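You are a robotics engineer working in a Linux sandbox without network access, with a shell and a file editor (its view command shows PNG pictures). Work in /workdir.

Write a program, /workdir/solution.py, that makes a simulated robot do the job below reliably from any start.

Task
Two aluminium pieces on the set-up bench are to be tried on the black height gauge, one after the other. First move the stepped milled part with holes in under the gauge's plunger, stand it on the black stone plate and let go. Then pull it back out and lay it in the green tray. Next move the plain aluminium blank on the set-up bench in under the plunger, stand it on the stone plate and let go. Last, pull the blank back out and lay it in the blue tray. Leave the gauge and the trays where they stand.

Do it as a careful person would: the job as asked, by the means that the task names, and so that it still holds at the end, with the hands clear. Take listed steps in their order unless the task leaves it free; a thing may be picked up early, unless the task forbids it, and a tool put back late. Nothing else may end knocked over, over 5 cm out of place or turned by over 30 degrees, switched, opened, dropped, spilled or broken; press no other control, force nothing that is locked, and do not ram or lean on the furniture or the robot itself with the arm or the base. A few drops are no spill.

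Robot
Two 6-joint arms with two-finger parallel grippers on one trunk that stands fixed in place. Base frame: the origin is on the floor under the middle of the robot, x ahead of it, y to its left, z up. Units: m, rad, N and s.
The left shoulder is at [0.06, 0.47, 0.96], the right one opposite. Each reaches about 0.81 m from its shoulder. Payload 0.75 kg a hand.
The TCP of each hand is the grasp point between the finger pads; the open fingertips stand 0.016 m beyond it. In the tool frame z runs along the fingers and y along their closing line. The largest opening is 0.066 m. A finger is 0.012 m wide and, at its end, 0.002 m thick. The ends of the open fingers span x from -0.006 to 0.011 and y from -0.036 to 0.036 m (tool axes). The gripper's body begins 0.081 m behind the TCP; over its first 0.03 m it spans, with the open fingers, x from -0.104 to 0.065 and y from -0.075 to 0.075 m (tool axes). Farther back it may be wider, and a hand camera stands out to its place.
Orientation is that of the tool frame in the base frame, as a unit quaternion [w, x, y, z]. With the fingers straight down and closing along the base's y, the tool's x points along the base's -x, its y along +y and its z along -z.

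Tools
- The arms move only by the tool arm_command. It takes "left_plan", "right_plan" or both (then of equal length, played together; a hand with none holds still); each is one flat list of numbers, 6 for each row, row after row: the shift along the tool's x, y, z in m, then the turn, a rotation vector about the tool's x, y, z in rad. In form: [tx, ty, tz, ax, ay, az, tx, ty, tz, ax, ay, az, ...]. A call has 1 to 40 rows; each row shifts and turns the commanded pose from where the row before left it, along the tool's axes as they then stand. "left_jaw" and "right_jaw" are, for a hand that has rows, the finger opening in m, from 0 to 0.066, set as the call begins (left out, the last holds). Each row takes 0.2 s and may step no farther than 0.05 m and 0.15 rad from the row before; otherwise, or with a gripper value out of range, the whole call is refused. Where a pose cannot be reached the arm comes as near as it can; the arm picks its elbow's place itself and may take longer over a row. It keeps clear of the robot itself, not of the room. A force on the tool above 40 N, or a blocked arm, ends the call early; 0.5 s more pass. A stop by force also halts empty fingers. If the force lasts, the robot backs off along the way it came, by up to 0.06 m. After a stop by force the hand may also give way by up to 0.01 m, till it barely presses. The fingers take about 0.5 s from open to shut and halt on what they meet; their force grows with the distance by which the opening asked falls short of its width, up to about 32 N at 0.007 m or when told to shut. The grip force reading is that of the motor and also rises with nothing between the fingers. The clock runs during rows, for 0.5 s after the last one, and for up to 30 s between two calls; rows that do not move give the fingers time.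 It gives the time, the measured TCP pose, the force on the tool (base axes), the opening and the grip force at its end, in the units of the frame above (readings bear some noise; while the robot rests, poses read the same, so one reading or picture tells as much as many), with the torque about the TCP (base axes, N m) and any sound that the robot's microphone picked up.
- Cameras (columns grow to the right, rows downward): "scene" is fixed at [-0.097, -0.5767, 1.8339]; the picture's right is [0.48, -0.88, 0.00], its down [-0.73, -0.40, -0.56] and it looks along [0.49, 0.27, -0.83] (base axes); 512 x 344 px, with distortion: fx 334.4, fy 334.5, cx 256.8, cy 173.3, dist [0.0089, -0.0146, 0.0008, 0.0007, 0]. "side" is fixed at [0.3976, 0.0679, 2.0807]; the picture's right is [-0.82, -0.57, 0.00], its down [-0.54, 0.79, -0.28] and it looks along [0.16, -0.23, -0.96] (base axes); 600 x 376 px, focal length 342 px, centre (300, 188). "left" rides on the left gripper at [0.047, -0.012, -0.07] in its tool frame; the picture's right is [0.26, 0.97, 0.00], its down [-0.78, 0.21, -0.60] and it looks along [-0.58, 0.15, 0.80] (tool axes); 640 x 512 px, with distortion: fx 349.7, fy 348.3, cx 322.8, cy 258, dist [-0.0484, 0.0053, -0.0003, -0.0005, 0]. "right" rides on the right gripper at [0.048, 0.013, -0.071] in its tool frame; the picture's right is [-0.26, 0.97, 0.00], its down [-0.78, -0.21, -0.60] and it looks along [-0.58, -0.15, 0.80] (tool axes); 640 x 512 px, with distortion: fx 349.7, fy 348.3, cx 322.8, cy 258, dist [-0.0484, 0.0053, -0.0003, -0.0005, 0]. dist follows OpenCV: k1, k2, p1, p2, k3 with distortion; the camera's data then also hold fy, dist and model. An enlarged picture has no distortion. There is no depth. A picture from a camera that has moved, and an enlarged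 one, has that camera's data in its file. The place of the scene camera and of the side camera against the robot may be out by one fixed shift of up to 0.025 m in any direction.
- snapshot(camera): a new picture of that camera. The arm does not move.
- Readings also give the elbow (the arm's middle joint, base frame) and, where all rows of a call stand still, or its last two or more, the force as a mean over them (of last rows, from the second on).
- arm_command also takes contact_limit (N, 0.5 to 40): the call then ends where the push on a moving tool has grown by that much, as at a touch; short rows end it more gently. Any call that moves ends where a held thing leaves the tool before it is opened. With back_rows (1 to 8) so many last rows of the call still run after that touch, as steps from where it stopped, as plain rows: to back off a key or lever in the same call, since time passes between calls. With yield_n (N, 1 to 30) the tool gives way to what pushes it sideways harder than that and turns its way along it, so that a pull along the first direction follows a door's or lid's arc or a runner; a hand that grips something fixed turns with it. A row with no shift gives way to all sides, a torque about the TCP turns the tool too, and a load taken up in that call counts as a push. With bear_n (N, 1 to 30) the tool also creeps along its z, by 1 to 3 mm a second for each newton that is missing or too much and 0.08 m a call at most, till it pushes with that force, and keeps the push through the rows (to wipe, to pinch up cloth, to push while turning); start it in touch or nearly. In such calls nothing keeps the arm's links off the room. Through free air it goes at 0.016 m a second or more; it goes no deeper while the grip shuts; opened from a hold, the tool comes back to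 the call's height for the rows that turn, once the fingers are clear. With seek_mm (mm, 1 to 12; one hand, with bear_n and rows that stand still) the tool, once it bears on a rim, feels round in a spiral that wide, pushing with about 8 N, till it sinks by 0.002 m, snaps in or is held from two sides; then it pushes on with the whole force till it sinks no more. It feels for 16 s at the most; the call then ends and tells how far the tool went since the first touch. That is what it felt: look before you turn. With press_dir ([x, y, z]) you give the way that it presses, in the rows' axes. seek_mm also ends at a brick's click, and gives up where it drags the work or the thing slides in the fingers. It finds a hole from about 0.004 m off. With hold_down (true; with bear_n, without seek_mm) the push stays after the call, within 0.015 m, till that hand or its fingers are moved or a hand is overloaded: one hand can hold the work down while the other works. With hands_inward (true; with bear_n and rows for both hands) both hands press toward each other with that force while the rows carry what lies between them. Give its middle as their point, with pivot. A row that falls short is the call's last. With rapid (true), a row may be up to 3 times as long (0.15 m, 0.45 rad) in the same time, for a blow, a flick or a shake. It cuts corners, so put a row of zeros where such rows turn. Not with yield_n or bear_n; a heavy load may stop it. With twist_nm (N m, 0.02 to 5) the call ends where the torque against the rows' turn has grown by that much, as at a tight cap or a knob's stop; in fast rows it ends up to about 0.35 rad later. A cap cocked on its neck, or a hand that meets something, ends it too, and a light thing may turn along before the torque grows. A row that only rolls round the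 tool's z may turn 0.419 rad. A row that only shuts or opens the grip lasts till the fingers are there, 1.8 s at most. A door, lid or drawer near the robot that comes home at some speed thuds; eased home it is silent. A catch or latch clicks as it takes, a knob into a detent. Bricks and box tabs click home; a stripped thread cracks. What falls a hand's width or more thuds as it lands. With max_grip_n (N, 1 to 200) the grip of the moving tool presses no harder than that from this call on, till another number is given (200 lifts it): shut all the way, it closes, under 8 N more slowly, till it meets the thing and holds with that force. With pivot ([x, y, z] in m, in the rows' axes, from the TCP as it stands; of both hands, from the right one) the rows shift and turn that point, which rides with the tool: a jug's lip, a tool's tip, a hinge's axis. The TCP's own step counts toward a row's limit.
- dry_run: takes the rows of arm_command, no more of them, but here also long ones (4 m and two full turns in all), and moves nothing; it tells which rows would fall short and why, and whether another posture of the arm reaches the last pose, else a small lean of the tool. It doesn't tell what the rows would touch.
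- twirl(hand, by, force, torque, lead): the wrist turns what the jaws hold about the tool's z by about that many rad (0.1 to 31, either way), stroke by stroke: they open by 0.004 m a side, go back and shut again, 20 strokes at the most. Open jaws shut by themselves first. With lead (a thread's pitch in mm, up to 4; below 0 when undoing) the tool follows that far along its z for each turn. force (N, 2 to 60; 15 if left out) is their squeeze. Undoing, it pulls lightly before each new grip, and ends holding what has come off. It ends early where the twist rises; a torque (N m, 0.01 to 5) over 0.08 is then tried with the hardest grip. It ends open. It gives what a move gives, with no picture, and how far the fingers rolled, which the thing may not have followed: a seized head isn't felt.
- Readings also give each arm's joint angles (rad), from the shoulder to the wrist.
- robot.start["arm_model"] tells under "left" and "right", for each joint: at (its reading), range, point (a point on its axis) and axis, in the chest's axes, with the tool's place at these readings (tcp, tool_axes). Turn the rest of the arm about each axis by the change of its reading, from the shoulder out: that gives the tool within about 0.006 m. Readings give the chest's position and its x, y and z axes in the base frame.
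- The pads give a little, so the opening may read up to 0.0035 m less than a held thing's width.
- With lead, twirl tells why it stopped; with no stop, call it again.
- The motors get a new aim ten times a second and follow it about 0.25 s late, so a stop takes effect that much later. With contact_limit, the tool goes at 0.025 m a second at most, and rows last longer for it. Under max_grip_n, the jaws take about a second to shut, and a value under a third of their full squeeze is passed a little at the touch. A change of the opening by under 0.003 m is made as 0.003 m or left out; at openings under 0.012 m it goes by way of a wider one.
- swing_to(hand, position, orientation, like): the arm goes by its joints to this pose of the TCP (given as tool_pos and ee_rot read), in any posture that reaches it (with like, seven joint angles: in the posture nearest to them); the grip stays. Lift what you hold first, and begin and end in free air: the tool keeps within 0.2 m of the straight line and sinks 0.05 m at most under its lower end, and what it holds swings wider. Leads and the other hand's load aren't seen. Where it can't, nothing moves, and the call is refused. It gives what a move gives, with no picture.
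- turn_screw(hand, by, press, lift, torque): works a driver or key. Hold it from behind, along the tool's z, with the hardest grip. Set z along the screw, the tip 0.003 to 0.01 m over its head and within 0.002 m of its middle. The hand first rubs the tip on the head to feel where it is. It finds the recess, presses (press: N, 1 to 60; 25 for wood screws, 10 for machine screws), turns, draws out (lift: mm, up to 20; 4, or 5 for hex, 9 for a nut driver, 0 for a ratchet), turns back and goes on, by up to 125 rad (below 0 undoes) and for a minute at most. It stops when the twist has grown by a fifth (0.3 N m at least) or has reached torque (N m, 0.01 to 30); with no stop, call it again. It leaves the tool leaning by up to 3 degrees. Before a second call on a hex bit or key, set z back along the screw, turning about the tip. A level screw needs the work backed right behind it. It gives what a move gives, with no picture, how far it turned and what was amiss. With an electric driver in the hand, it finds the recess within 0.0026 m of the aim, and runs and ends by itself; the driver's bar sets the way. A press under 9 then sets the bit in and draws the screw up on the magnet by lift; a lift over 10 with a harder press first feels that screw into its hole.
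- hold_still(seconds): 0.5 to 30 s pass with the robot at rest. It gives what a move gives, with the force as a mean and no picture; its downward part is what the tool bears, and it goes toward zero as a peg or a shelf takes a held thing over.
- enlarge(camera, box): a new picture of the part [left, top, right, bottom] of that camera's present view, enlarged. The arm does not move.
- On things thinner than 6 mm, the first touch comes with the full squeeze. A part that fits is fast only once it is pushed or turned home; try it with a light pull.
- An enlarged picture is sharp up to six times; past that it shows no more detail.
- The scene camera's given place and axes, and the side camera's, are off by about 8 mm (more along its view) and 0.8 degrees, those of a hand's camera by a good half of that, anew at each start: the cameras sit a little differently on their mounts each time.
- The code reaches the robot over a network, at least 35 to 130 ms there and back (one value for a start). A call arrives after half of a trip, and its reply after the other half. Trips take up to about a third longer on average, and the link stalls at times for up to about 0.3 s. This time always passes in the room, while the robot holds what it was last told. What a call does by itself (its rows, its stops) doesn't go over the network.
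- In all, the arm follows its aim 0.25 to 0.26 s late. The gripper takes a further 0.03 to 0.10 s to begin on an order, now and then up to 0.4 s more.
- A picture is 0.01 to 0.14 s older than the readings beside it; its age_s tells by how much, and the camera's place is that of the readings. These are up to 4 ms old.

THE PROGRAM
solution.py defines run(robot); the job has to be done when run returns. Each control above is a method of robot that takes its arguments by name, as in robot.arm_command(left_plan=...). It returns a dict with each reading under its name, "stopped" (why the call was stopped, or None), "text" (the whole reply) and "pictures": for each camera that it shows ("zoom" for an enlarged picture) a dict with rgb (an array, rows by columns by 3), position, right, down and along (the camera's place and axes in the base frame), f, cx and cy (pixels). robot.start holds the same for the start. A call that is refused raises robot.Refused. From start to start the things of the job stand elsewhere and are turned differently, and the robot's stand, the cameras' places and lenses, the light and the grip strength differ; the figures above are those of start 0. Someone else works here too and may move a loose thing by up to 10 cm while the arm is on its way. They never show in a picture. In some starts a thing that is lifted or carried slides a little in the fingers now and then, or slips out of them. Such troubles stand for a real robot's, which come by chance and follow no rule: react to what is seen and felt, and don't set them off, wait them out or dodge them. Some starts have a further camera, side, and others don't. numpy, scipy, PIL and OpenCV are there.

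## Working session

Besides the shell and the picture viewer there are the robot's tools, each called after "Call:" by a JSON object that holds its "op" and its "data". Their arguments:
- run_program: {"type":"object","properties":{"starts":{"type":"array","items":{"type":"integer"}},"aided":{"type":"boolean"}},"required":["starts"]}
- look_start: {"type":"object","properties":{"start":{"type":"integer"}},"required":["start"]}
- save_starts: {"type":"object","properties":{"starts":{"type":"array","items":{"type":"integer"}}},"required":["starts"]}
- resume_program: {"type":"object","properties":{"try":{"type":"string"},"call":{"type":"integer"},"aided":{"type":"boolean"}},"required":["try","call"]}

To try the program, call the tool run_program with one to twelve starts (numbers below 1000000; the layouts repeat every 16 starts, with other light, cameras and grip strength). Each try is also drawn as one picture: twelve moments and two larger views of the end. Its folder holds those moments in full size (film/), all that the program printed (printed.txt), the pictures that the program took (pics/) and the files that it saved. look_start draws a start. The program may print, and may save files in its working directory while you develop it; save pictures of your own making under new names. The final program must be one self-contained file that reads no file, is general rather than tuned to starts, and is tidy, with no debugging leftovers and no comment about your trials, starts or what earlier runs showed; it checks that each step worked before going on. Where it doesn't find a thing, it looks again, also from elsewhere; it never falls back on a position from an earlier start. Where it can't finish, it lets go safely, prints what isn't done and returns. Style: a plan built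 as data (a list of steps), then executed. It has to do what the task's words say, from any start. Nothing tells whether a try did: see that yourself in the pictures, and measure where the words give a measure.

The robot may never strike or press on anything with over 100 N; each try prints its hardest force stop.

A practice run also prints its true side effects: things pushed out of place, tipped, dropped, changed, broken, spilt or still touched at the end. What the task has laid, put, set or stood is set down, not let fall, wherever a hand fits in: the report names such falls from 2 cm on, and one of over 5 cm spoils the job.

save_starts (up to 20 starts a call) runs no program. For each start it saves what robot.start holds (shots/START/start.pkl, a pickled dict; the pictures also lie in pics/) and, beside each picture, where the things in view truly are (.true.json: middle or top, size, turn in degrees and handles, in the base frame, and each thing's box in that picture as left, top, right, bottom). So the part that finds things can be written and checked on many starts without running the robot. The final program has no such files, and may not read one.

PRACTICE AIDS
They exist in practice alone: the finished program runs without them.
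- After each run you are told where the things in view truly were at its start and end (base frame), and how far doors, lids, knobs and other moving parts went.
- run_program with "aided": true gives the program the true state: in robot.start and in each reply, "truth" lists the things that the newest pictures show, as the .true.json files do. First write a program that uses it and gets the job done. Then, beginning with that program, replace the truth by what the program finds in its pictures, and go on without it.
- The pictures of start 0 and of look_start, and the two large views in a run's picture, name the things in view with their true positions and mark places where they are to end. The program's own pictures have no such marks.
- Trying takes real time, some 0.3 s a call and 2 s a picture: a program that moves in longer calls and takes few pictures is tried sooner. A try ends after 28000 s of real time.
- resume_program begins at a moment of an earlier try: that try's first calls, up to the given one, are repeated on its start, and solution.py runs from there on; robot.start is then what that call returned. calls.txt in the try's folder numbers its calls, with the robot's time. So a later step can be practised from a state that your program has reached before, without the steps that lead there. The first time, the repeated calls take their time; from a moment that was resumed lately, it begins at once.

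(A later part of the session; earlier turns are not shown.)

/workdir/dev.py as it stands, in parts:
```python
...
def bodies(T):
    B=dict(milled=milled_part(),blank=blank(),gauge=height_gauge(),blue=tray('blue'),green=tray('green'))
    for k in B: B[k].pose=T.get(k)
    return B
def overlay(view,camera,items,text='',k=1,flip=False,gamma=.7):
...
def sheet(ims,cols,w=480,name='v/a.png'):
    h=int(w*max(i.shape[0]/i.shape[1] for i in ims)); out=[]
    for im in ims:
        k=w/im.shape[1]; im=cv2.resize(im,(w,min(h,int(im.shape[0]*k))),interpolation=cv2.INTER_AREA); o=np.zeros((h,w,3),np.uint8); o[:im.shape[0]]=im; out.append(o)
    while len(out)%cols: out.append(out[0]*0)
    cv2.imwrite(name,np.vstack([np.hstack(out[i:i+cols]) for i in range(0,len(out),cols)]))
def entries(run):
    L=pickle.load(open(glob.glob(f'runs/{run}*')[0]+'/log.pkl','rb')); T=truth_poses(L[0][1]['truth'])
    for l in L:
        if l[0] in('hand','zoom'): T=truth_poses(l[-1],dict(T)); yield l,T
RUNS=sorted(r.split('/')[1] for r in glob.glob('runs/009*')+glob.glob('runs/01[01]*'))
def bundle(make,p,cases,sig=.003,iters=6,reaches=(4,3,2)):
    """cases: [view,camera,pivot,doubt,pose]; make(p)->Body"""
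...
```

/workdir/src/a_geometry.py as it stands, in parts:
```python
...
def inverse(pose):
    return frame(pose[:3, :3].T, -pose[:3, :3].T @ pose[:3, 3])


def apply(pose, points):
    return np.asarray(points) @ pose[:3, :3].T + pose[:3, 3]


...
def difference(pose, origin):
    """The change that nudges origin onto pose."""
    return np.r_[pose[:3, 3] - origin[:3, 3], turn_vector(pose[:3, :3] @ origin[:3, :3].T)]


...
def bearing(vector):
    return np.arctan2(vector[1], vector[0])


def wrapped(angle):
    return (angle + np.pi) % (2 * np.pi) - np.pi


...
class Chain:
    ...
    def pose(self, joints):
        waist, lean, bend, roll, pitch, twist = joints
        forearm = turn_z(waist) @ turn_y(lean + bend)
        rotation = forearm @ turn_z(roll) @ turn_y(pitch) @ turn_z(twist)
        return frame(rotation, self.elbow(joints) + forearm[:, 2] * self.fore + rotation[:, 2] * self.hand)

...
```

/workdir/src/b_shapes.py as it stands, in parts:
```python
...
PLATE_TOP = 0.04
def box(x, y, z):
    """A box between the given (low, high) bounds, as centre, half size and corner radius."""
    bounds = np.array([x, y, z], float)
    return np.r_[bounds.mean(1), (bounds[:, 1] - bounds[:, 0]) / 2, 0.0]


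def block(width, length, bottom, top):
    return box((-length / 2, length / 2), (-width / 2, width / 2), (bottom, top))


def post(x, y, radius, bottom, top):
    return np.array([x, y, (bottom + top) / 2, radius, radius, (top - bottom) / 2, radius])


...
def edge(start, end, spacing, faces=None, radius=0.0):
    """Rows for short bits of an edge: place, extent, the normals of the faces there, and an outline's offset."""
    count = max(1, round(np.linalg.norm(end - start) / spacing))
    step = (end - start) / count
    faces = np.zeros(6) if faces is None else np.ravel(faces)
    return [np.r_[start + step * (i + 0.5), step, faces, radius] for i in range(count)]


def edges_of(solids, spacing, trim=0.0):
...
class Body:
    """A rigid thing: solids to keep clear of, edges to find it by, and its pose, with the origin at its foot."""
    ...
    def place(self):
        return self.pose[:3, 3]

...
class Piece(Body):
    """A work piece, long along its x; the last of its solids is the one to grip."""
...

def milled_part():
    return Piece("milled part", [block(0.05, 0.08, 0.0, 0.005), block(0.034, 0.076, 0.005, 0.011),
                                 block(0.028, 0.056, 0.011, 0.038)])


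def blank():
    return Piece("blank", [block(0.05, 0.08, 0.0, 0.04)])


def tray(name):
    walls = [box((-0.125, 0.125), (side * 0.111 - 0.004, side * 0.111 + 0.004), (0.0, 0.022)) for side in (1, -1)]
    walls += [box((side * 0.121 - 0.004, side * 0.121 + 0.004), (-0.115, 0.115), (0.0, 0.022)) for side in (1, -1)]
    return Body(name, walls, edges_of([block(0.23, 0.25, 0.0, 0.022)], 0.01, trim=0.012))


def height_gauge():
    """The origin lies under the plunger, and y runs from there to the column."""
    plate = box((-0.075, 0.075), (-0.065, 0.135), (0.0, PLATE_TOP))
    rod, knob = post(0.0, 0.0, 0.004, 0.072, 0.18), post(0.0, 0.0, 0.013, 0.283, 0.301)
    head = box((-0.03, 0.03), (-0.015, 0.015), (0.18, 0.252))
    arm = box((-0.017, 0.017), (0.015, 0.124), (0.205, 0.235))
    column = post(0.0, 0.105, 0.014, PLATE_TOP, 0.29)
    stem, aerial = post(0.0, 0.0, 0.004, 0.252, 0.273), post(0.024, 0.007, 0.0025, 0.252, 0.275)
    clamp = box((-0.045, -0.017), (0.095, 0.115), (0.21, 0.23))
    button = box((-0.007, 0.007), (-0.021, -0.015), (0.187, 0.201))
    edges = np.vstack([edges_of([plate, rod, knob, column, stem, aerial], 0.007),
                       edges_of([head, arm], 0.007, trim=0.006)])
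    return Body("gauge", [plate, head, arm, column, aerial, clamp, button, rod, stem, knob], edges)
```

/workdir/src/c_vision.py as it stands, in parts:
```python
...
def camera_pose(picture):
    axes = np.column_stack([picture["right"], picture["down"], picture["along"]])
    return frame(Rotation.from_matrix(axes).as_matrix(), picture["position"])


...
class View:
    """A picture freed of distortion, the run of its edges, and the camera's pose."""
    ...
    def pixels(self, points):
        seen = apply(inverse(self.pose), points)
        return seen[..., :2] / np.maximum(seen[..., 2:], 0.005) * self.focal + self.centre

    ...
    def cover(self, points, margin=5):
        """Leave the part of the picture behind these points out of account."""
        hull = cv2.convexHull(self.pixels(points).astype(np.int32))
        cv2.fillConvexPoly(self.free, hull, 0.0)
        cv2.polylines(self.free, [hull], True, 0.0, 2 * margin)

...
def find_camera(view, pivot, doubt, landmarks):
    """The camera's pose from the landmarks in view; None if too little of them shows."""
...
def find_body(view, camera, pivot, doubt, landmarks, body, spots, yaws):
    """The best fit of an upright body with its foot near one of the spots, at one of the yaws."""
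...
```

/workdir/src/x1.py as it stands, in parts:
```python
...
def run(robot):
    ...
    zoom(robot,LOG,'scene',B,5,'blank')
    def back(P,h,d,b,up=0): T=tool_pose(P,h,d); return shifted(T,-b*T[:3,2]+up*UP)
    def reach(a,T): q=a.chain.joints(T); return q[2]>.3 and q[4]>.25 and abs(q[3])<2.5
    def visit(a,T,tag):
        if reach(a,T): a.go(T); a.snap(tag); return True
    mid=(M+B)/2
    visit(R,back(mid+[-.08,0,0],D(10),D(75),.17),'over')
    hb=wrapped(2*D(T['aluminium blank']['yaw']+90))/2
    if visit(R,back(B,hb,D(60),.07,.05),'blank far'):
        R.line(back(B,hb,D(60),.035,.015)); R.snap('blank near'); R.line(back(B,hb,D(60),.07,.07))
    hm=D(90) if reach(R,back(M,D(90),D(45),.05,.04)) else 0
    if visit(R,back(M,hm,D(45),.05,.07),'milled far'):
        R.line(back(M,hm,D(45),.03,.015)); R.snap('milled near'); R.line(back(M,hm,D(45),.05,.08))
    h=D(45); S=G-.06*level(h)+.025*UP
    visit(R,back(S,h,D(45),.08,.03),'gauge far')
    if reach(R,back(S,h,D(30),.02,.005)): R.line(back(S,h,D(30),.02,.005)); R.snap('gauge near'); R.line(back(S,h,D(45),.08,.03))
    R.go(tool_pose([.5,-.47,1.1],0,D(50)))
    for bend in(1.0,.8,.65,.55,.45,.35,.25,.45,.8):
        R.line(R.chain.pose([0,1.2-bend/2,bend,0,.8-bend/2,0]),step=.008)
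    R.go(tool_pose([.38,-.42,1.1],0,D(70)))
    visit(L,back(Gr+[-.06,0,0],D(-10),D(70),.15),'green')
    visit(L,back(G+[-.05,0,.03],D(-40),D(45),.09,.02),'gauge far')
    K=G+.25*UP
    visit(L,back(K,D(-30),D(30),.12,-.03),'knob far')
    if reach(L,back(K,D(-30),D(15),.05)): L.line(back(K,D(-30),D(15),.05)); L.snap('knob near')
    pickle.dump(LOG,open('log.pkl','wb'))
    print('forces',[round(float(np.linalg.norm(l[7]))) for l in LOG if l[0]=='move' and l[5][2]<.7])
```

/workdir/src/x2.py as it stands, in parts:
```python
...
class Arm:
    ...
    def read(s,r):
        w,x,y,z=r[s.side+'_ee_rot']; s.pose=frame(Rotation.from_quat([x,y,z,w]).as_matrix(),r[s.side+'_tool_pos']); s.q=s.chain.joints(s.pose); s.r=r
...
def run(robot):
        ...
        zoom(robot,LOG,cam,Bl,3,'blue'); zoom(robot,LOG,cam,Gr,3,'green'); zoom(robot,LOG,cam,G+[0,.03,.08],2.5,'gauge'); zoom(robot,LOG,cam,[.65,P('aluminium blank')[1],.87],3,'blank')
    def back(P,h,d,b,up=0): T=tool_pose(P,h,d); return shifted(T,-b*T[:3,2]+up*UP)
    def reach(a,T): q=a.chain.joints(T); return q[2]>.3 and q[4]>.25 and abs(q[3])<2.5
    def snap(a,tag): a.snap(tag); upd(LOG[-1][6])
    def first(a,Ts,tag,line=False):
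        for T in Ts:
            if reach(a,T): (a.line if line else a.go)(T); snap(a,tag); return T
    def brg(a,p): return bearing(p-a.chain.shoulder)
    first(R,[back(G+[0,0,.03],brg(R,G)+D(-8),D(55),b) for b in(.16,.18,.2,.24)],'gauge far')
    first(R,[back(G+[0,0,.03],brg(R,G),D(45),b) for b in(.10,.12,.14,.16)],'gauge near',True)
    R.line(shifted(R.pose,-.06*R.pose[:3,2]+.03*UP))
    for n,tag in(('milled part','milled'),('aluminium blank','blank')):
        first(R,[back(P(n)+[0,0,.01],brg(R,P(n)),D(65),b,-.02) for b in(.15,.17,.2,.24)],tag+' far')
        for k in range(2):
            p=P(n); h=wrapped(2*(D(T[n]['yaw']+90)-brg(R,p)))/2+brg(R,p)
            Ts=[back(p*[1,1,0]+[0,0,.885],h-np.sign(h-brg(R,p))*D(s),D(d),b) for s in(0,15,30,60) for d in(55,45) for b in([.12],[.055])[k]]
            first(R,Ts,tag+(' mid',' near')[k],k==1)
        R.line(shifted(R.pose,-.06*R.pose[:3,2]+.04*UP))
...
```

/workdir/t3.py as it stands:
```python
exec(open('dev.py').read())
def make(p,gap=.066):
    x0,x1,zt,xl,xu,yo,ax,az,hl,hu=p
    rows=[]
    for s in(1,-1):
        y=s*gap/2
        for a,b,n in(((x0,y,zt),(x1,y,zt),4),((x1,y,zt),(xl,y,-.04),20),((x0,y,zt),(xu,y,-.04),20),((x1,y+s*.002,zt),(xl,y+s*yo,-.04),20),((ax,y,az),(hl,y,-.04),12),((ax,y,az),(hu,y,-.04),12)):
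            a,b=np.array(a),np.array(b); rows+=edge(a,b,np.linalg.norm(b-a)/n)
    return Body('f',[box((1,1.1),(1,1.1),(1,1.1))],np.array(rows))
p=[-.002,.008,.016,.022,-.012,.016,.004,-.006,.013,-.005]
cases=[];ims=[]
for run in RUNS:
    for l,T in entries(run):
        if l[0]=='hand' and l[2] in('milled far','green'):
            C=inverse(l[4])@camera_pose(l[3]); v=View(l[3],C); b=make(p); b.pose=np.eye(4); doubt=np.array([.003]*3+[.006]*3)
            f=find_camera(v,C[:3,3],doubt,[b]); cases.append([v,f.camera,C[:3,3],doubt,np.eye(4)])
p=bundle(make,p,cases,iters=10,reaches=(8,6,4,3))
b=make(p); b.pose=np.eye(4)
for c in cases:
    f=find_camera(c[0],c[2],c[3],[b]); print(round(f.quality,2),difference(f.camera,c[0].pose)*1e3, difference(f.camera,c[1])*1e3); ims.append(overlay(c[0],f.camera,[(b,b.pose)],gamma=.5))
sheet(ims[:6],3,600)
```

View /workdir/v/a.png

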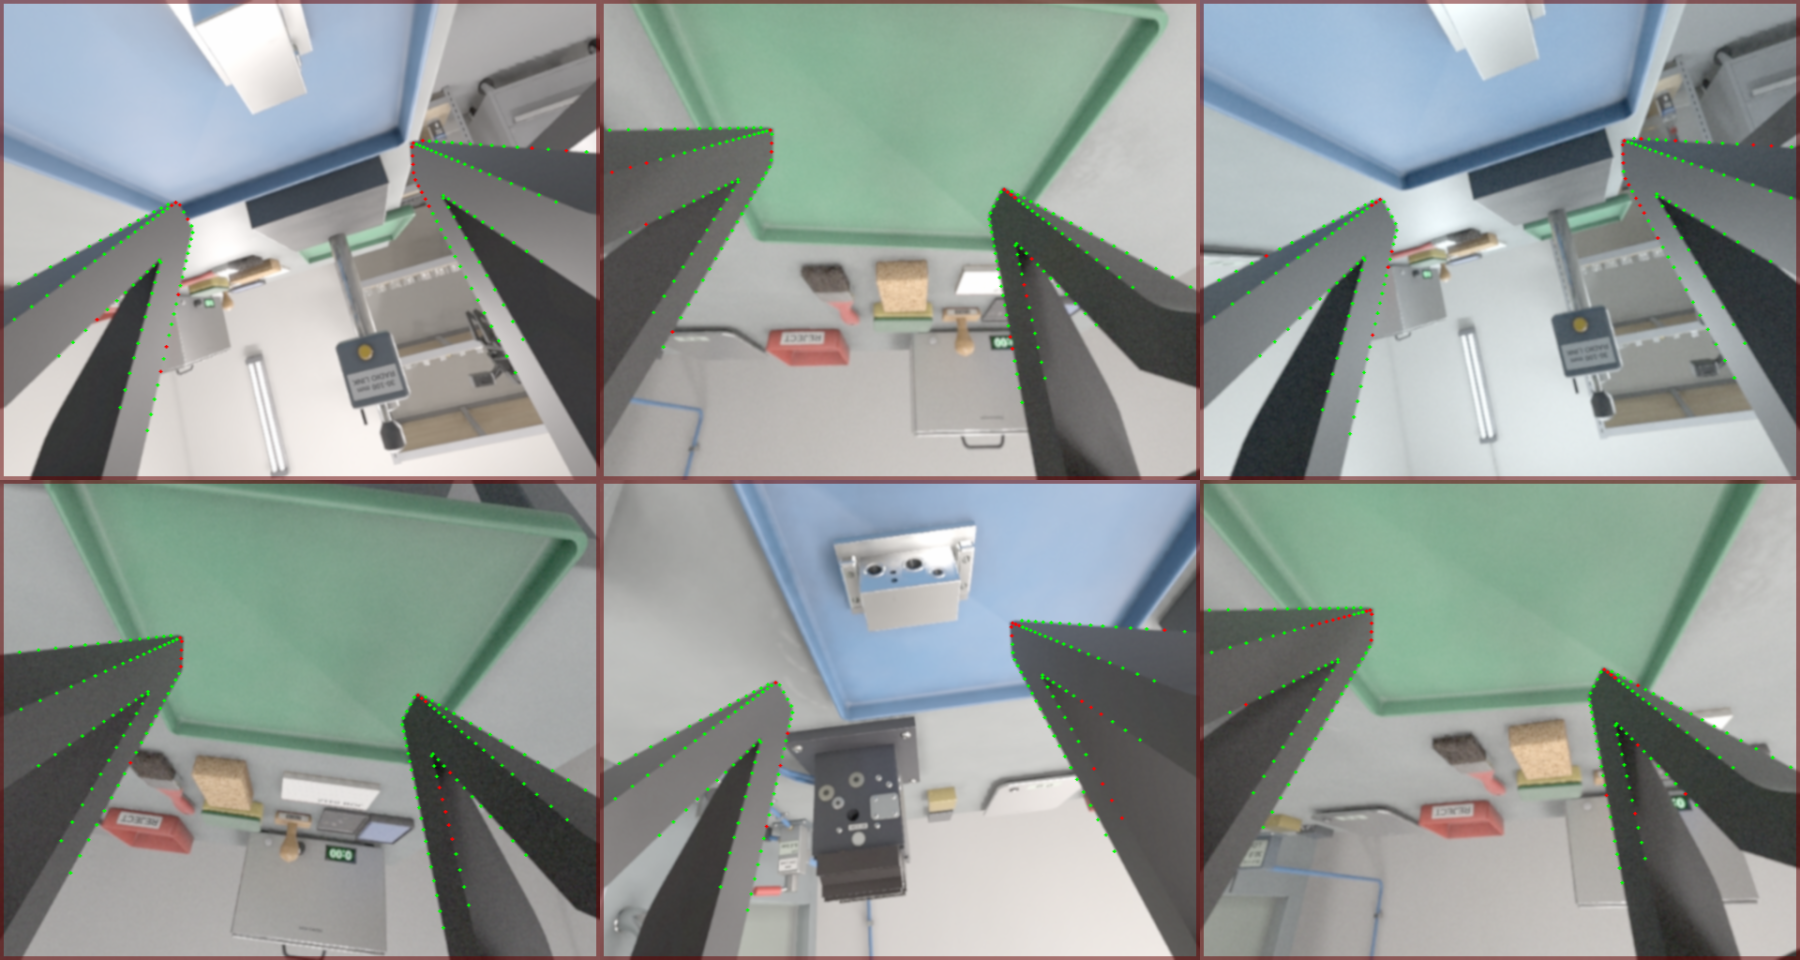

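```bash
cd /workdir && python3 - <<'E'
s=open('t3.py').read()
a=s.index('def make'); b=s.index('cases=[]')
s=s[:a]+'''def make(p,gap=.066):
    x0,x1,zt,xl,xu,yo,ax,az,hl,hu,yt,yb,th=p
    rows=[]
    for s in(1,-1):
        t,y=s*(gap/2+yt),s*(gap/2+yb); m=t+(y-t)*(zt-az)/(zt+.04)
        for a,b,n in(((x0,t,zt),(x1,t,zt),4),((x1,t,zt),(xl,y,-.04),20),((x0,t,zt),(xu,y,-.04),20),((x1,t+s*th,zt),(xl,y+s*yo,-.04),20),((ax,m,az),(hl,y,-.04),12),((ax,m,az),(hu,y,-.04),12)):
            a,b=np.array(a),np.array(b); rows+=edge(a,b,np.linalg.norm(b-a)/n)
    return Body('f',[box((1,1.1),(1,1.1),(1,1.1))],np.array(rows))
p=np.array([-1.2,8.8,15.,22.4,-11.1,17.1,4.7,-5.5,14.,-2.2,0,0,2])*1e-3
'''+s[b:].replace("iters=10","iters=16").replace(", difference(f.camera,c[1])*1e3","")
open('t3.py','w').write(s)
E
python3 t3.py | tail -25
```

```text
13 0.892 [  2.4  11.8   9.8  21.8 -14.1  18.6   6.2  -7.1  13.   -4.7  -2.3   1.8   1.5]
14 0.892 [  2.4  11.8   9.8  21.8 -14.   18.6   6.2  -7.1  13.   -4.7  -2.3   1.8   1.5]
15 0.892 [  2.4  11.8   9.8  21.8 -14.   18.6   6.2  -7.1  13.   -4.7  -2.3   1.8   1.5]
0.89 [-2.5 -0.5  3.6 -9.3 -1.7  1. ]
0.9 [-2.6  5.9 -0.9 -1.1 -7.5 -4.2]
0.9 [-3.8 -1.5  4.8 -4.1  5.7 -7.5]
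0.9 [ 0.3  2.8  3.1 11.7  7.8  2.9]
0.91 [-3.1 -0.   3.8 -8.8 -3.3 -0.8]
0.88 [-3.   6.2 -0.7  0.9 -6.3 -4.7]
0.88 [ 3.2 -0.4 -1.  -3.9 -4.6  4.4]
0.91 [-0.7  1.5  0.7  8.5  1.3  4.3]
0.87 [-5.2 -5.  10.3 -6.8 -7.  -6.1]
0.94 [ 7.1 -1.  -2.1  3.7  0.9  4.3]
0.86 [-3.1 -5.3  5.8  3.  -2.3 -2.7]
0.94 [  5.1  -0.5 -10.3   3.9  -6.3   1.5]
0.86 [  0.6   0.7  -4.1  -8.1  -3.3 -13.2]
0.9 [-0.4 -1.   0.8  7.9  5.7  1.8]
0.9 [  1.2  -1.4  -0.4 -13.7  11.1  -0.2]
0.95 [ 4.8 -1.1 -1.7  1.4  2.9  2.2]
0.86 [  0.   -0.7   1.4 -16.1  -1.1  -5.9]
0.89 [ 0.1 -3.1  0.7 -0.5 -2.3  1.5]
0.85 [ 0.5 -1.9  1.2 -6.3  7.3  4.2]
0.95 [-0.3 -1.7 -3.9 -0.6  6.5  1.5]
0.92 [ 2.1 -1.9 -4.5 -1.5  6.4 -4.3]
0.94 [-1.4 -0.4 -2.3  1.4 -2.4  3.7]
```

```bash
cd /workdir && sed -i 's/    x0,x1,zt,xl,xu,yo,ax,az,hl,hu,yt,yb,th=p/    x0,x1,zt,xl,xu,yo,ax,az,hl,hu,yt,yb,th=p; yt=0; zt=.016/; s/^p=np.array.*/p=np.array([-1,9,16.,20,-17,19,4,-2,11.,-7,0,4,1.6])*1e-3/' t3.py && python3 t3.py | tail -23 | head -8
cat > t4.py <<'E'
exec(open('dev.py').read())
def fingers(v,tool,gap):
    for s in(1,-1): v.cover(apply(tool,[(x,s*(gap/2+y),z) for x,y,z in((-.003,0,.018),(.011,0,.018),(.011,.003,.018),(.024,.004,-.04),(.024,.024,-.04),(-.02,.004,-.04),(-.03,.005,-.07),(.02,.005,-.058))]),15)
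def mil(p):
    h1,h2,w2,l2,l3,w,l,h,W,L=p
    s=[block(W,L,0,h1),box((l3/2,l2/2),(-w2/2,w2/2),(h1,h2)),box((-l2/2,-l3/2),(-w2/2,w2/2),(h1,h2)),block(w,l,h1,h)]
    return Piece('m',s)
def cases(key,tags,kinds=('zoom','hand')):
    out=[]
    for run in RUNS:
        for l,T in entries(run):
            if l[0] in kinds and l[2] in tags:
                v=View(l[3],camera_pose(l[3])); B=bodies(T); b=B[key]
                if l[0]=='hand': fingers(v,l[4],l[5]); piv=l[4][:3,3]; doubt=np.array([.008]*3+[.035]*3)
                else: piv=b.place; doubt=np.array([.015]*3+[.015]*3)
                f=find_camera(v,piv,doubt,[b])
                if f and f.quality>.5: out.append([v,f.camera,piv,doubt,b.pose])
    return out
def crop(c,b,k=2.5):
    im=overlay(c[0],c[1],[(b,c[4])],k=k,gamma=.9); u=(apply(inverse(c[1]),c[4][:3,3]+[0,0,.015])); u=(u[:2]/u[2]*c[0].focal+c[0].centre)*k
    return cv2.getRectSubPix(im,(600,560),tuple(map(float,u)))
if __name__=='__main__':
    C=cases('milled',('milled near','milled mid','milled far','blue')); print(len(C))
    p=bundle(mil,np.array([5.1,11,34,76.2,58,28,56,38,50,80])*1e-3,C,sig=np.float64(.002),iters=6,reaches=(6,4,3,2))
    b=mil(p); H=[c for c in C if c[0].image.shape[0]==512]
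    sheet([crop(c,b) for c in H[1::4][:6]],3,600)
E
python3 t4.py
```

```text
15 0.891 [ -0.8   9.2  16.   20.6 -19.1  20.6   3.4  -2.2  11.2  -9.2   0.    4.6   1.7]
0.92 [-2.4  0.4  4.  -9.8 -1.8  0.7]
0.9 [-2.6  5.4 -0.8 -1.2 -7.6 -4.3]
0.89 [-3.9 -0.8  5.2 -4.6  5.4 -7.3]
0.92 [ 0.6  2.1  3.5 12.1  8.   3.4]
0.89 [-3.1  0.8  4.2 -9.4 -3.4 -1.2]
0.89 [-3.   5.7 -0.6  1.1 -6.5 -4.6]
0.88 [ 3.6  0.4 -1.  -4.3 -4.3  4. ]
47
0 0.692 [ 5.6 11.4 33.4 76.2 58.  27.9 55.6 37.7 49.6 79.9]
1 0.707 [ 5.9 11.6 33.  76.2 58.1 27.9 55.2 37.4 49.4 80. ]
2 0.718 [ 6.  11.6 32.7 76.3 58.2 27.9 54.9 37.1 49.3 80.2]
3 0.727 [ 6.  11.6 32.5 76.3 58.2 27.8 54.7 36.8 49.2 80.1]
4 0.73 [ 6.  11.5 32.4 76.2 58.3 27.8 54.4 36.6 49.2 80.1]
5 0.736 [ 5.9 11.6 32.3 76.2 58.4 27.7 54.3 36.5 49.2 80.1]
```

View /workdir/v/a.png

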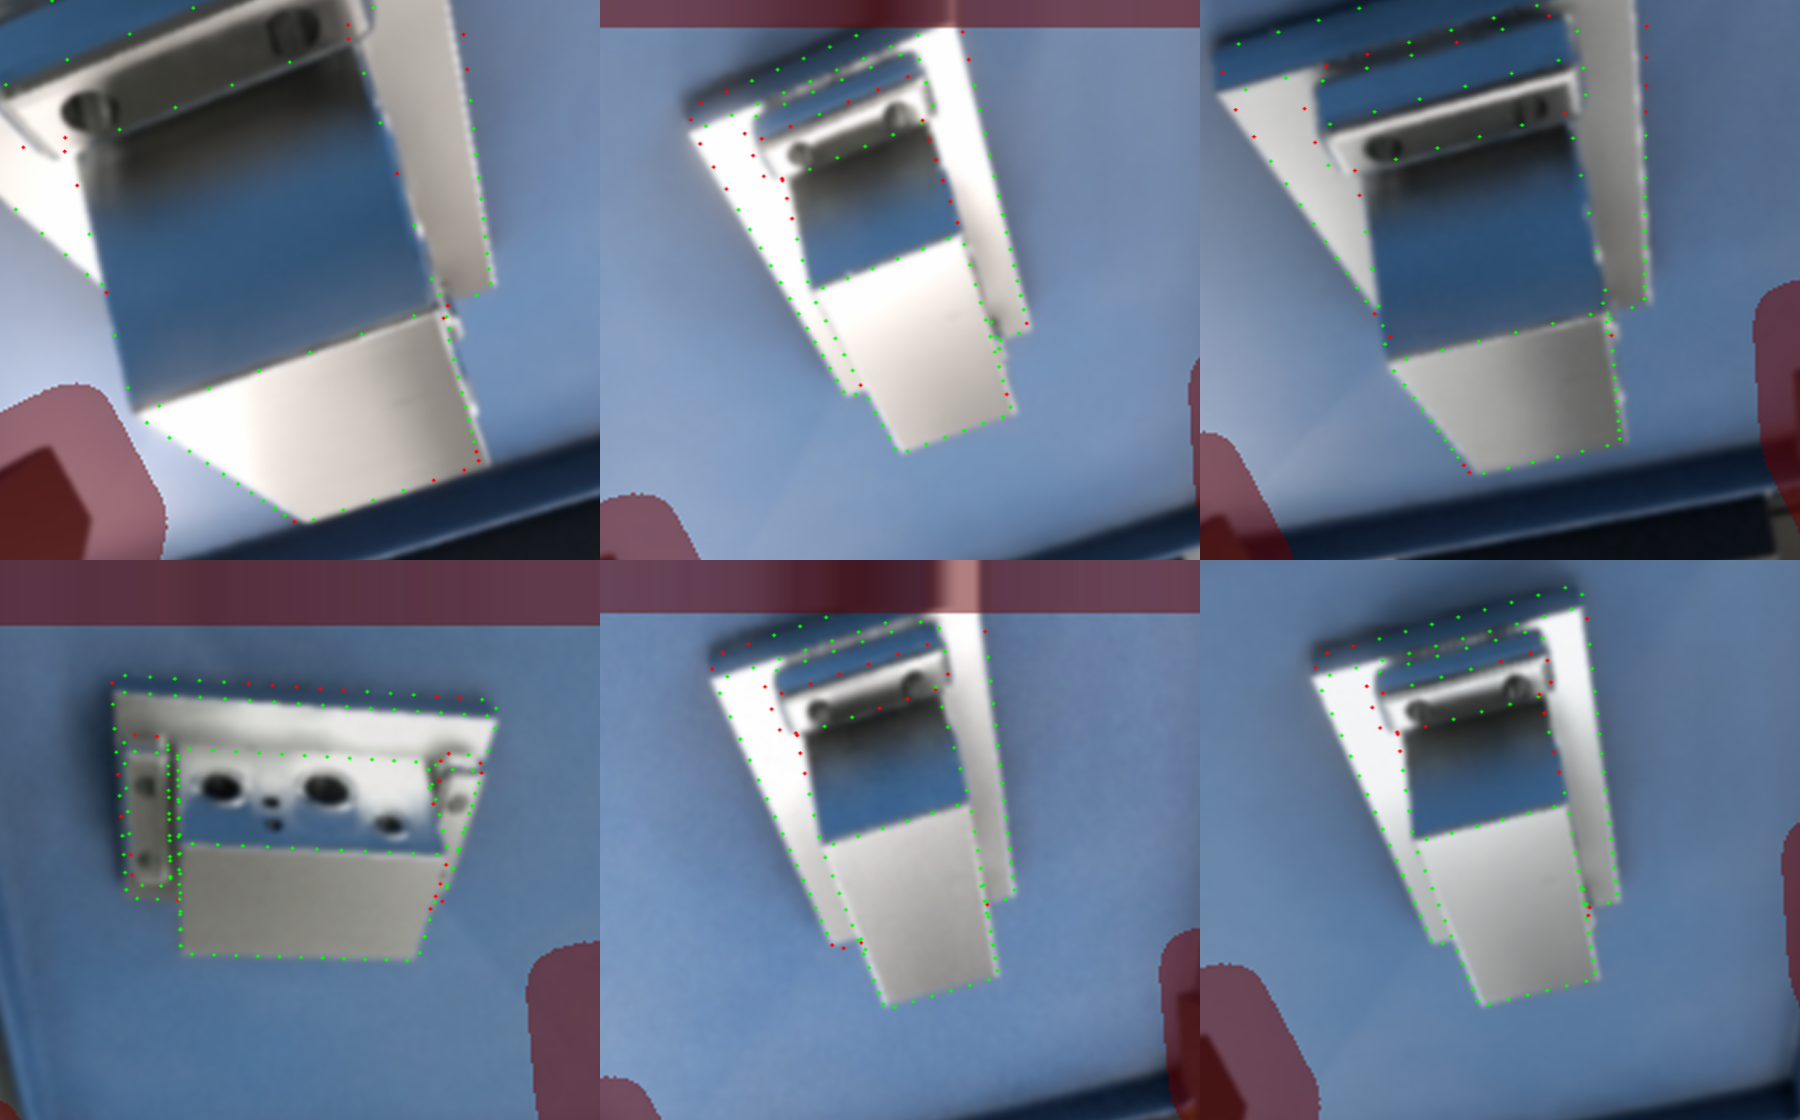

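```bash
cd /workdir && cat > t5.py <<'E'
__name__='x'
exec(open('t4.py').read())
C=cases('milled',('milled near','milled mid','milled far','blue'))
for init in([5.1,11,32,76.2,58,28,55],[7,13,32,76.2,58,27,55],[8,15,32,76.2,58,27,55]):
    CC=[list(c) for c in C]
    p=bundle(lambda p:mil(np.r_[p,.038,.05,.08]),np.array(init)*1e-3,CC,sig=.002,iters=8,reaches=(6,4,3,2))
    print()
b=mil(np.r_[p,.038,.05,.08]); H=[c for c in CC if c[0].image.shape[0]==512]
sheet([crop(c,b) for c in H[1::4][:6]],3,500)
E
python3 t5.py | grep '^7'
cat > t6.py <<'E'
__name__='x'
exec(open('t4.py').read())
def gau(p):
    hx,hy,h0,h1,ax,a0,a1,cr,cy,rr,kr,sr,px,py=p
    plate = box((-0.075, 0.075), (-0.065, 0.135), (0.0, PLATE_TOP))
    rod, knob = post(0.0, 0.0, rr, 0.074, 0.18), post(0.0, 0.0, kr, 0.283, 0.301)
    head = box((-hx, hx), (-hy, hy), (h0, h1)); arm = box((-ax, ax), (0.015, 0.124), (a0, a1))
    column = post(0.0, cy, cr, PLATE_TOP, 0.29)
    stem, aerial = post(0.0, 0.0, sr, 0.252, 0.273), post(px, py, 0.0025, 0.252, 0.275)
    edges = np.vstack([edges_of([plate, rod, knob, column, stem, aerial], 0.007), edges_of([head, arm], 0.007, trim=0.006)])
    return Body("gauge", [plate, head, arm, column, aerial, rod, stem, knob], edges)
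C=cases('gauge',('gauge','gauge far','gauge near','knob far','knob near','rod far')); print(len(C))
p=bundle(gau,np.array([30,15,180.1,252,17.1,205,235.1,14,105,4,13,4,24,7])*1e-3,C,sig=.002,iters=6,reaches=(6,4,3,2))
b=gau(p); H=[c for c in C if c[0].image.shape[0]==512]
sheet([overlay(c[0],c[1],[(b,c[4])],flip=True) for c in H[1::3][:8]],4,480,'v/b.png')
def tr(p):
    w,l,h,dw=p
    E=edges_of([block(w,l,0.0,h)],0.01,trim=0.012); low=E[:,2]<.005; E[low,:2]-=dw*(E[low,6:8]+E[low,9:11])
    return Body('t',tray('t').solids*[1,1,1,.8,.8,.8,1],E)
C=cases('green',('green',))+cases('blue',('blue','milled far','over','blank far')); print(len(C))
p=bundle(lambda p:tr(np.r_[p[0],.25,p[1:]]),np.array([230.1,22,0])*1e-3,C,sig=.002,iters=4,reaches=(6,4,3,2))
E
python3 t6.py
```

```text
7 0.741 [ 6.4 13.  30.9 77.5 58.4 28.1 54.4]
7 0.753 [ 6.5 13.6 30.8 75.9 59.5 28.  54.6]
7 0.729 [ 7.3 15.3 31.8 77.  60.4 28.  54.8]
57
0 0.744 [ 29.5  14.8 180.4 251.1  17.5 204.4 235.   13.9 105.5   3.8  12.5   3.9  24.    7.3]
1 0.78 [ 29.2  14.7 180.7 250.8  17.8 204.1 234.8  13.9 105.9   3.8  12.1   3.8  24.1   7.8]
2 0.79 [ 29.   14.6 180.9 250.6  18.  203.9 234.7  13.9 106.1   3.8  12.    3.9  24.2   7.9]
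3 0.796 [ 28.9  14.6 181.1 250.5  18.1 203.9 234.6  13.9 106.2   3.8  11.9   3.9  24.2   8. ]
4 0.797 [ 28.9  14.6 181.2 250.5  18.1 203.8 234.6  13.9 106.2   3.8  11.9   3.9  24.2   8.1]
5 0.797 [ 28.8  14.5 181.4 250.4  18.2 203.8 234.5  13.9 106.3   3.8  11.9   3.9  24.2   8.1]
69
0 0.914 [229.2  20.8   0.5]
1 0.926 [229.   20.6   0.6]
2 0.929 [229.3  20.5   0.8]
3 0.926 [229.3  20.4   0.9]
```

View /workdir/v/b.png

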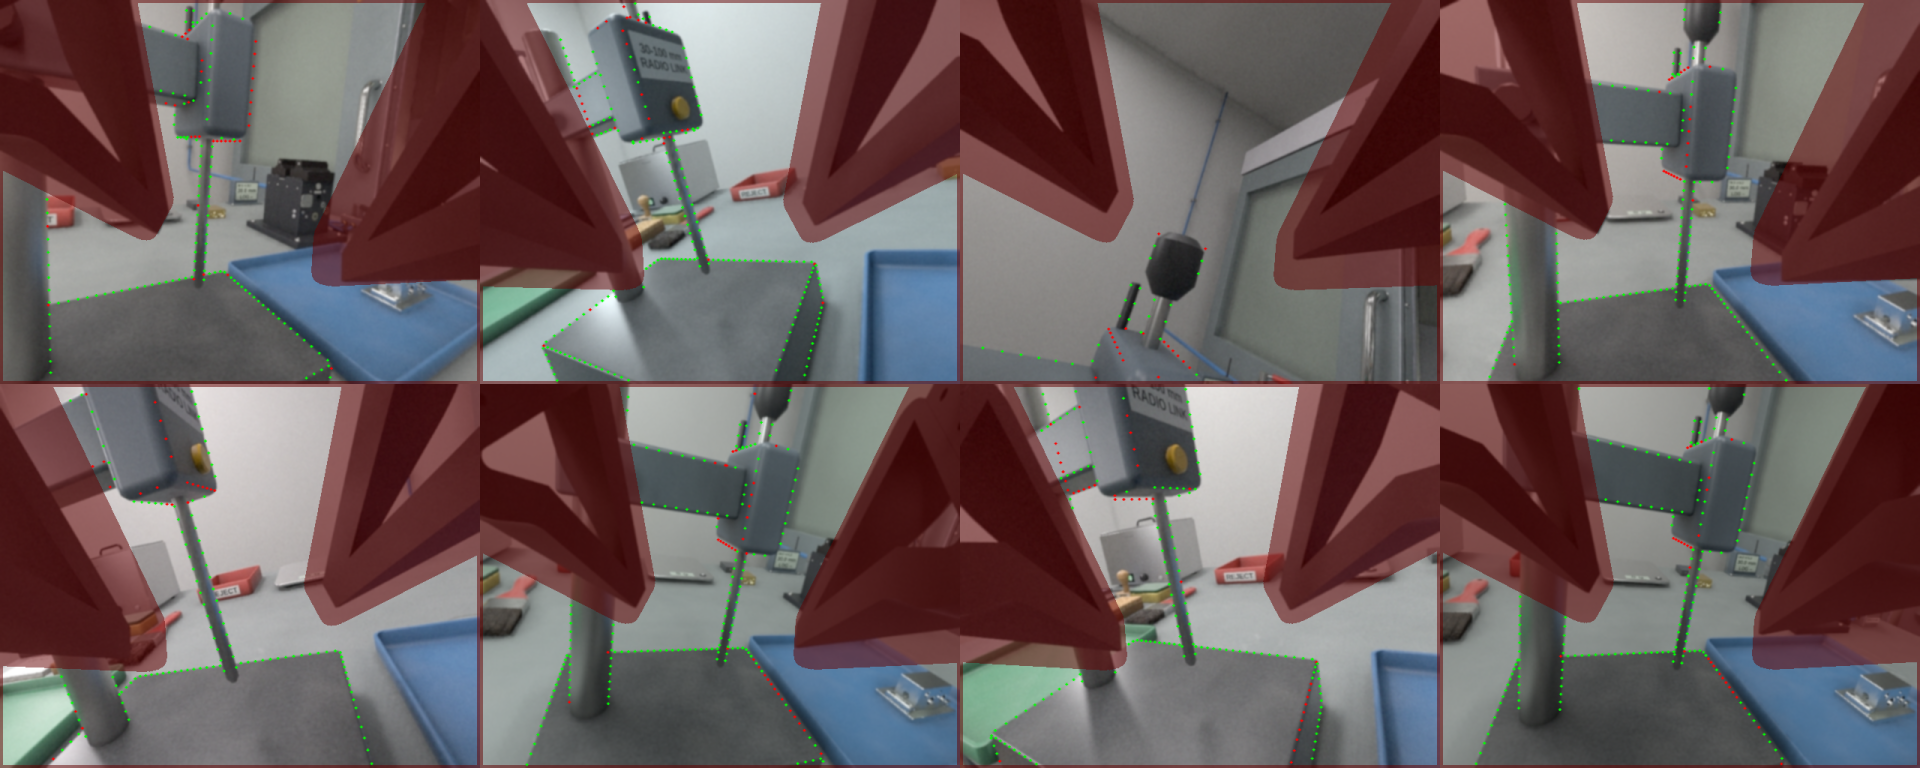

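```bash
cd /workdir && python3 - <<'E'
s=open('src/b_shapes.py').read()
a=s.index('def milled_part'); 
s=s[:a]+'''def milled_part():
    lugs = [box(sorted((side * 0.0295, side * 0.038)), (-0.0155, 0.0155), (0.0065, 0.0135)) for side in (1, -1)]
    return Piece("milled part", [block(0.05, 0.08, 0.0, 0.0065), *lugs, block(0.028, 0.055, 0.0065, 0.038)])


def blank():
    return Piece("blank", [block(0.05, 0.08, 0.0, 0.04)])


def tray(name):
    walls = [box((-0.124, 0.124), sorted((side * 0.107, side * 0.114)), (0.0, 0.021)) for side in (1, -1)]
    walls += [box(sorted((side * 0.117, side * 0.124)), (-0.114, 0.114), (0.0, 0.021)) for side in (1, -1)]
    return Body(name, walls, edges_of([block(0.229, 0.249, 0.0, 0.021)], 0.01, trim=0.012))


def height_gauge():
    """The origin lies under the plunger, and y runs from there to the column."""
    plate = box((-0.075, 0.075), (-0.065, 0.135), (0.0, PLATE_TOP))
    head = box((-0.029, 0.029), (-0.0145, 0.0145), (0.181, 0.2505))
    arm = box((-0.018, 0.018), (0.0145, 0.124), (0.204, 0.2345))
    column, aerial = post(0.0, 0.106, 0.014, PLATE_TOP, 0.29), post(0.024, 0.008, 0.0025, 0.251, 0.275)
    clamp = box((-0.045, -0.018), (0.096, 0.116), (0.21, 0.23))
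    button = box((-0.007, 0.007), (-0.021, -0.0145), (0.187, 0.201))
    plunger = [post(0.0, 0.0, 0.004, 0.072, 0.181), post(0.0, 0.0, 0.004, 0.251, 0.273),
               post(0.0, 0.0, 0.012, 0.283, 0.301)]
    edges = np.vstack([edges_of([plate, column, aerial, *plunger], 0.007), edges_of([head, arm], 0.007, trim=0.006)])
    return Body("gauge", [plate, head, arm, column, aerial, clamp, button, *plunger], edges)


def finger_corners(gap, side):
    """Corners of a finger in the tool frame: the tip, then the blade 56 mm behind it, then the root."""
    corners = np.array([(-0.0008, 0.0, 0.016), (0.0092, 0.0, 0.016), (0.0092, 0.0017, 0.016),
                        (-0.0191, 0.0046, -0.04), (0.0206, 0.0046, -0.04), (0.0206, 0.0252, -0.04),
                        (-0.028, 0.006, -0.066), (0.02, 0.006, -0.058)])
    return (corners + (0.0, gap / 2, 0.0)) * (1, side, 1)


def fingers(gap):
    """The edges of both fingers that their own camera sees, those of the window in each blade included."""
    rows = []
    for side in (1, -1):
        window = np.array([(0.0034, 0.0015, -0.0022), (0.0112, 0.0046, -0.04), (-0.0092, 0.0046, -0.04)])
        corners = np.vstack([finger_corners(gap, side), (window + (0.0, gap / 2, 0.0)) * (1, side, 1)])
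        for a, b in ((0, 1), (0, 3), (1, 4), (2, 5), (8, 9), (8, 10)):
            rows += edge(corners[a], corners[b], 0.003)
    body = Body("fingers", [box((-0.03, 0.03), (-0.075, 0.075), (-0.111, -0.081))], np.array(rows))
    body.pose = np.eye(4)
    return body
'''
open('src/b_shapes.py','w').write(s)
E
cat > t7.py <<'E'
exec(open('dev.py').read())
def grid(c,r,step,z):
    a=np.arange(-r,r+1e-9,step); g=np.array(np.meshgrid(a,a)).reshape(2,-1).T; return np.c_[g+c[:2],np.full(len(g),z)]
YAWS=np.arange(18)*np.pi/18
ims=[];mounts={}
for run in RUNS:
    for l,T in entries(run):
        B=bodies(T); tag=l[2]
        if l[0]=='zoom' and sys.argv[1]=='z':
            keys={'blank':['blank'],'blue':['milled'],'pieces':['blank','milled']}.get(tag,[])
            v=View(l[3],camera_pose(l[3])); doubt=np.array([.012]*3+[.012]*3); marks=[]; cam=v.pose
        elif l[0]=='hand' and sys.argv[1]=='h':
            keys=['blank'] if 'blank' in tag or tag=='over' else ['milled'] if 'milled' in tag else []
            if not keys: continue
            C=inverse(l[4])@camera_pose(l[3]); v=View(l[3],C)
            f=find_camera(v,C[:3,3],np.array([.003]*3+[.006]*3),[fingers(l[5])])
            for s in(1,-1): v.pose=f.camera; v.cover(finger_corners(l[5],s))
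            v.pose=l[4]@f.camera; doubt=np.array([.007]*3+[.03]*3); marks=[B['blue'],B['gauge']]
            fc=find_camera(v,l[4][:3,3],doubt,marks); cam=v.pose
            if fc and fc.quality>.55: cam=fc.camera
            else: marks=[]
        else: continue
        for key in keys:
            b=B[key]; t=time.time(); piv=b.place if l[0]=='zoom' else l[4][:3,3]
            u=v.pixels(b.place+[0,0,.02]); H,W=v.free.shape
            if not(0<u[0]<W and 0<u[1]<H): continue
            spots=grid(b.place,.15,.005,b.place[2])
            f=find_body(v,cam,piv,doubt,marks,b,spots,YAWS); t=time.time()-t
            o=B['milled' if key=='blank' else 'blank']
            far=spots[(np.linalg.norm(spots-f.pose[:3,3],axis=1)>.06)&(np.linalg.norm(spots-o.place,axis=1)>.06)]
            g=find_body(v,cam,piv,doubt,marks,b,far,YAWS)
            e=difference(f.pose,b.pose); dy=np.degrees(wrapped(2*(bearing(f.pose[:3,0])-bearing(b.pose[:3,0])))/2)
            bad=np.linalg.norm(e[:2])>(.06 if l[0]=='zoom' else .012) or abs(dy)>5
            print(run[-7:],l[1][:5],tag[:11].ljust(11),key[:3],'q%.2f x%4d s%4.1f'%(f.quality,f.extent,f.strain),'| %.2f x%4d |'%(g.quality,g.extent),e[:2]*1e3,'%.1f'%dy,*([] if l[0]=='zoom' else ['%.2f'%fc.quality if fc else None,difference(f.camera@inverse(v.pose)@l[4],l[4])*[1e3,1e3,1e3,57,57,57]]),'BAD'*int(bad))
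            if bad or f.quality<.55: ims.append(overlay(v,f.camera,[(m,m.pose) for m in marks]+[(b,f.pose)],run[-7:]+tag,flip=l[0]=='hand'))
print(t)
if ims: sheet(ims[:12],4,480)
E
python3 t7.py z
```

```text
_start1 scene pieces      bla q0.77 x 465 s 0.1 | 0.46 x 431 | [ 3.7 -3.5] 0.7 
_start1 scene pieces      mil q0.73 x 860 s 0.8 | 0.39 x 857 | [ 0.4 -2.7] 0.6 
_start1 side pieces      bla q0.81 x 310 s 0.1 | 0.66 x 314 | [ 13.4 -10.5] 0.4 
_start1 side pieces      mil q0.78 x 610 s 0.2 | 0.46 x 613 | [13.1 -5.6] 0.3 
_start1 scene blank       bla q0.78 x 929 s 0.2 | 0.81 x 417 | [ 3.1 -3.5] 0.8 
_start2 scene pieces      bla q0.76 x 332 s 0.4 | 0.43 x 341 | [-25.8 -18.5] 0.3 
_start2 scene pieces      mil q0.69 x 548 s 0.2 | 0.40 x 630 | [-29.4 -18.7] -0.7 
_start2 side pieces      bla q0.99 x 371 s 0.1 | 0.62 x 357 | [-12.3  -6.5] -0.1 
_start2 side pieces      mil q0.84 x 741 s 0.3 | 0.44 x 835 | [-11.5  -6.2] -0.2 
_start2 scene blank       bla q0.83 x 669 s 2.0 | 0.48 x 518 | [-18.8  -8.3] 0.1 
_start1 scene blue        mil q0.72 x1023 s 1.7 | 0.34 x1036 | [-0.5 -1.9] 0.5 
_start1 scene blank       bla q0.79 x 555 s 0.1 | 0.52 x 511 | [ 3.7 -3.5] 0.8 
_start1 side blue        mil q0.75 x 728 s 0.9 | 0.52 x 435 | [13.7 -9.3] 0.6 
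_start1 side blank       bla q0.76 x 370 s 0.1 | 0.62 x 347 | [ 13.6 -10.8] 0.4 
_start1 scene blank       bla q0.73 x 556 s 0.2 | 0.50 x 370 | [ 4.5 -3.5] 0.7 
_start7 scene blue        mil q0.71 x 733 s 0.3 | 0.43 x 720 | [-24.5   8.8] 0.1 
_start7 scene blank       bla q0.86 x 412 s 0.5 | 0.68 x 271 | [-16.8   6.3] 0.0 
_start7 side blue        mil q0.84 x 867 s 0.5 | 0.54 x 878 | [ 2.7 -5.9] -0.4 
_start7 side blank       bla q0.88 x 429 s 1.2 | 0.65 x 402 | [ 2.7 -8.6] -0.2 
_start7 scene blank       bla q0.82 x 412 s 0.5 | 0.60 x 353 | [-16.5   6.4] 0.1 
start16 scene blue        mil q0.66 x 799 s 0.3 | 0.38 x 637 | [  4.4 -24. ] 0.6 
start16 scene blank       bla q0.81 x 465 s 0.6 | 0.48 x 429 | [  7. -28.] 0.8 
start16 side blue        mil q0.81 x 853 s 0.0 | 0.49 x 698 | [10.5 -1.8] 0.3 
start16 side blank       bla q0.88 x 466 s 1.1 | 0.62 x 437 | [14.7 -4.4] 0.1 
start16 scene blank       bla q0.82 x 466 s 0.6 | 0.53 x 429 | [  8.6 -26.8] 0.9 
start20 scene blue        mil q0.73 x 765 s 0.0 | 0.45 x 841 | [-1.3 -8.9] 0.6 
start20 scene blank       bla q0.94 x 430 s 0.1 | 0.62 x 425 | [  2.8 -10. ] -0.1 
start20 side blue        mil q0.77 x 673 s 0.7 | 0.37 x 680 | [-17.3 -12.7] 1.2 
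start20 side blank       bla q0.77 x 371 s 0.5 | 0.47 x 369 | [-13.8 -10.8] 1.1 
start20 scene blank       bla q0.93 x 430 s 0.1 | 0.59 x 421 | [ 2.6 -9.9] -0.2 
start21 scene blue        mil q0.71 x 827 s 1.6 | 0.39 x 881 | [-20.1  29.2] -0.8 
start21 scene blank       bla q0.76 x 499 s 0.6 | 0.51 x 490 | [-10.8  26.8] -1.1 
start21 side blue        mil q0.71 x 902 s 1.5 | 0.40 x 879 | [ 9.3 -8.1] -0.5 
start21 side blank       bla q0.87 x 452 s 0.6 | 0.57 x 449 | [ 9.4 -8.3] -0.8 
start21 scene blank       bla q0.67 x 503 s 0.4 | 0.46 x 499 | [-8.8 26.9] -1.3 
start22 scene blue        mil q0.71 x 777 s 0.9 | 0.40 x 831 | [25.2 31.4] -0.6 
start22 scene blank       bla q0.86 x 603 s 1.2 | 0.55 x 435 | [19.3 20.5] -0.0 
start22 side blue        mil q0.70 x 942 s 1.7 | 0.32 x 681 | [ 7.  -5.3] 0.7 
start22 side blank       bla q0.96 x 417 s 0.5 | 0.38 x 472 | [10.5 -6.2] 1.0 
start22 scene blank       bla q0.55 x 593 s 1.9 | 0.50 x 526 | [26.4 29.9] -1.4 
start27 scene blue        mil q0.60 x 853 s 1.4 | 0.42 x 711 | [-0.7 -8.5] -0.4 
start27 scene blank       bla q0.92 x 561 s 3.5 | 0.53 x 514 | [-2.6 -1.4] -0.3 
start27 side blue        mil q0.82 x 761 s 1.1 | 0.45 x 729 | [-25.2  -1. ] 0.1 
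start27 side blank       bla q0.77 x 394 s 0.1 | 0.78 x 210 | [-24.6   0.2] 0.2 
start27 scene blank       bla q0.53 x 514 s 0.1 | 0.55 x 563 | [ 71.  133.6] 10.0 BAD
start29 scene blue        mil q0.64 x 826 s 0.4 | 0.41 x 637 | [45.8 -3.1] 1.4 
start29 scene blank       bla q0.65 x 506 s 0.0 | 0.46 x 509 | [43.7 -2.7] 0.9 
start29 side blue        mil q0.79 x 818 s 0.4 | 0.44 x 778 | [ 4.5 -7.5] -0.1 
start29 side blank       bla q0.87 x 376 s 1.4 | 0.86 x 352 | [-47.6 150.7] 13.0 BAD
start29 scene blank       bla q0.67 x 497 s 1.8 | 0.40 x 448 | [ 27.1 -18.8] 1.3 
start30 scene blue        mil q0.66 x 779 s 0.3 | 0.43 x 531 | [-3.9 15. ] -0.2 
start30 scene blank       bla q0.80 x 443 s 4.3 | 0.46 x 464 | [-24.4  -0.7] 0.9 
start30 side blue        mil q0.78 x 819 s 0.3 | 0.48 x 836 | [-15.1   4.4] 0.4 
start30 side blank       bla q0.86 x 428 s 0.6 | 0.28 x 375 | [-15.1   3.2] 0.7 
start30 scene blank       bla q0.80 x 442 s 4.1 | 0.48 x 464 | [-24.1  -0.3] 0.8 
0.2190253734588623
```

```bash
cd /workdir && sed -i "s/            if bad or f.quality<.55: ims.append(overlay(v,f.camera,\[(m,m.pose) for m in marks\]+\[(b,f.pose)\],run\[-7:\]+tag,flip=l\[0\]=='hand'))/            if bad or f.quality<.62 or g.quality>.62: ims.append(overlay(v,f.camera,[(m,m.pose) for m in marks]+[(b,f.pose),(b,g.pose)],run[-7:]+tag+' %.2f %.2f'%(f.quality,g.quality),flip=l[0]=='hand'))/" t7.py && python3 t7.py z >/dev/null
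```

```text
(no output)
```

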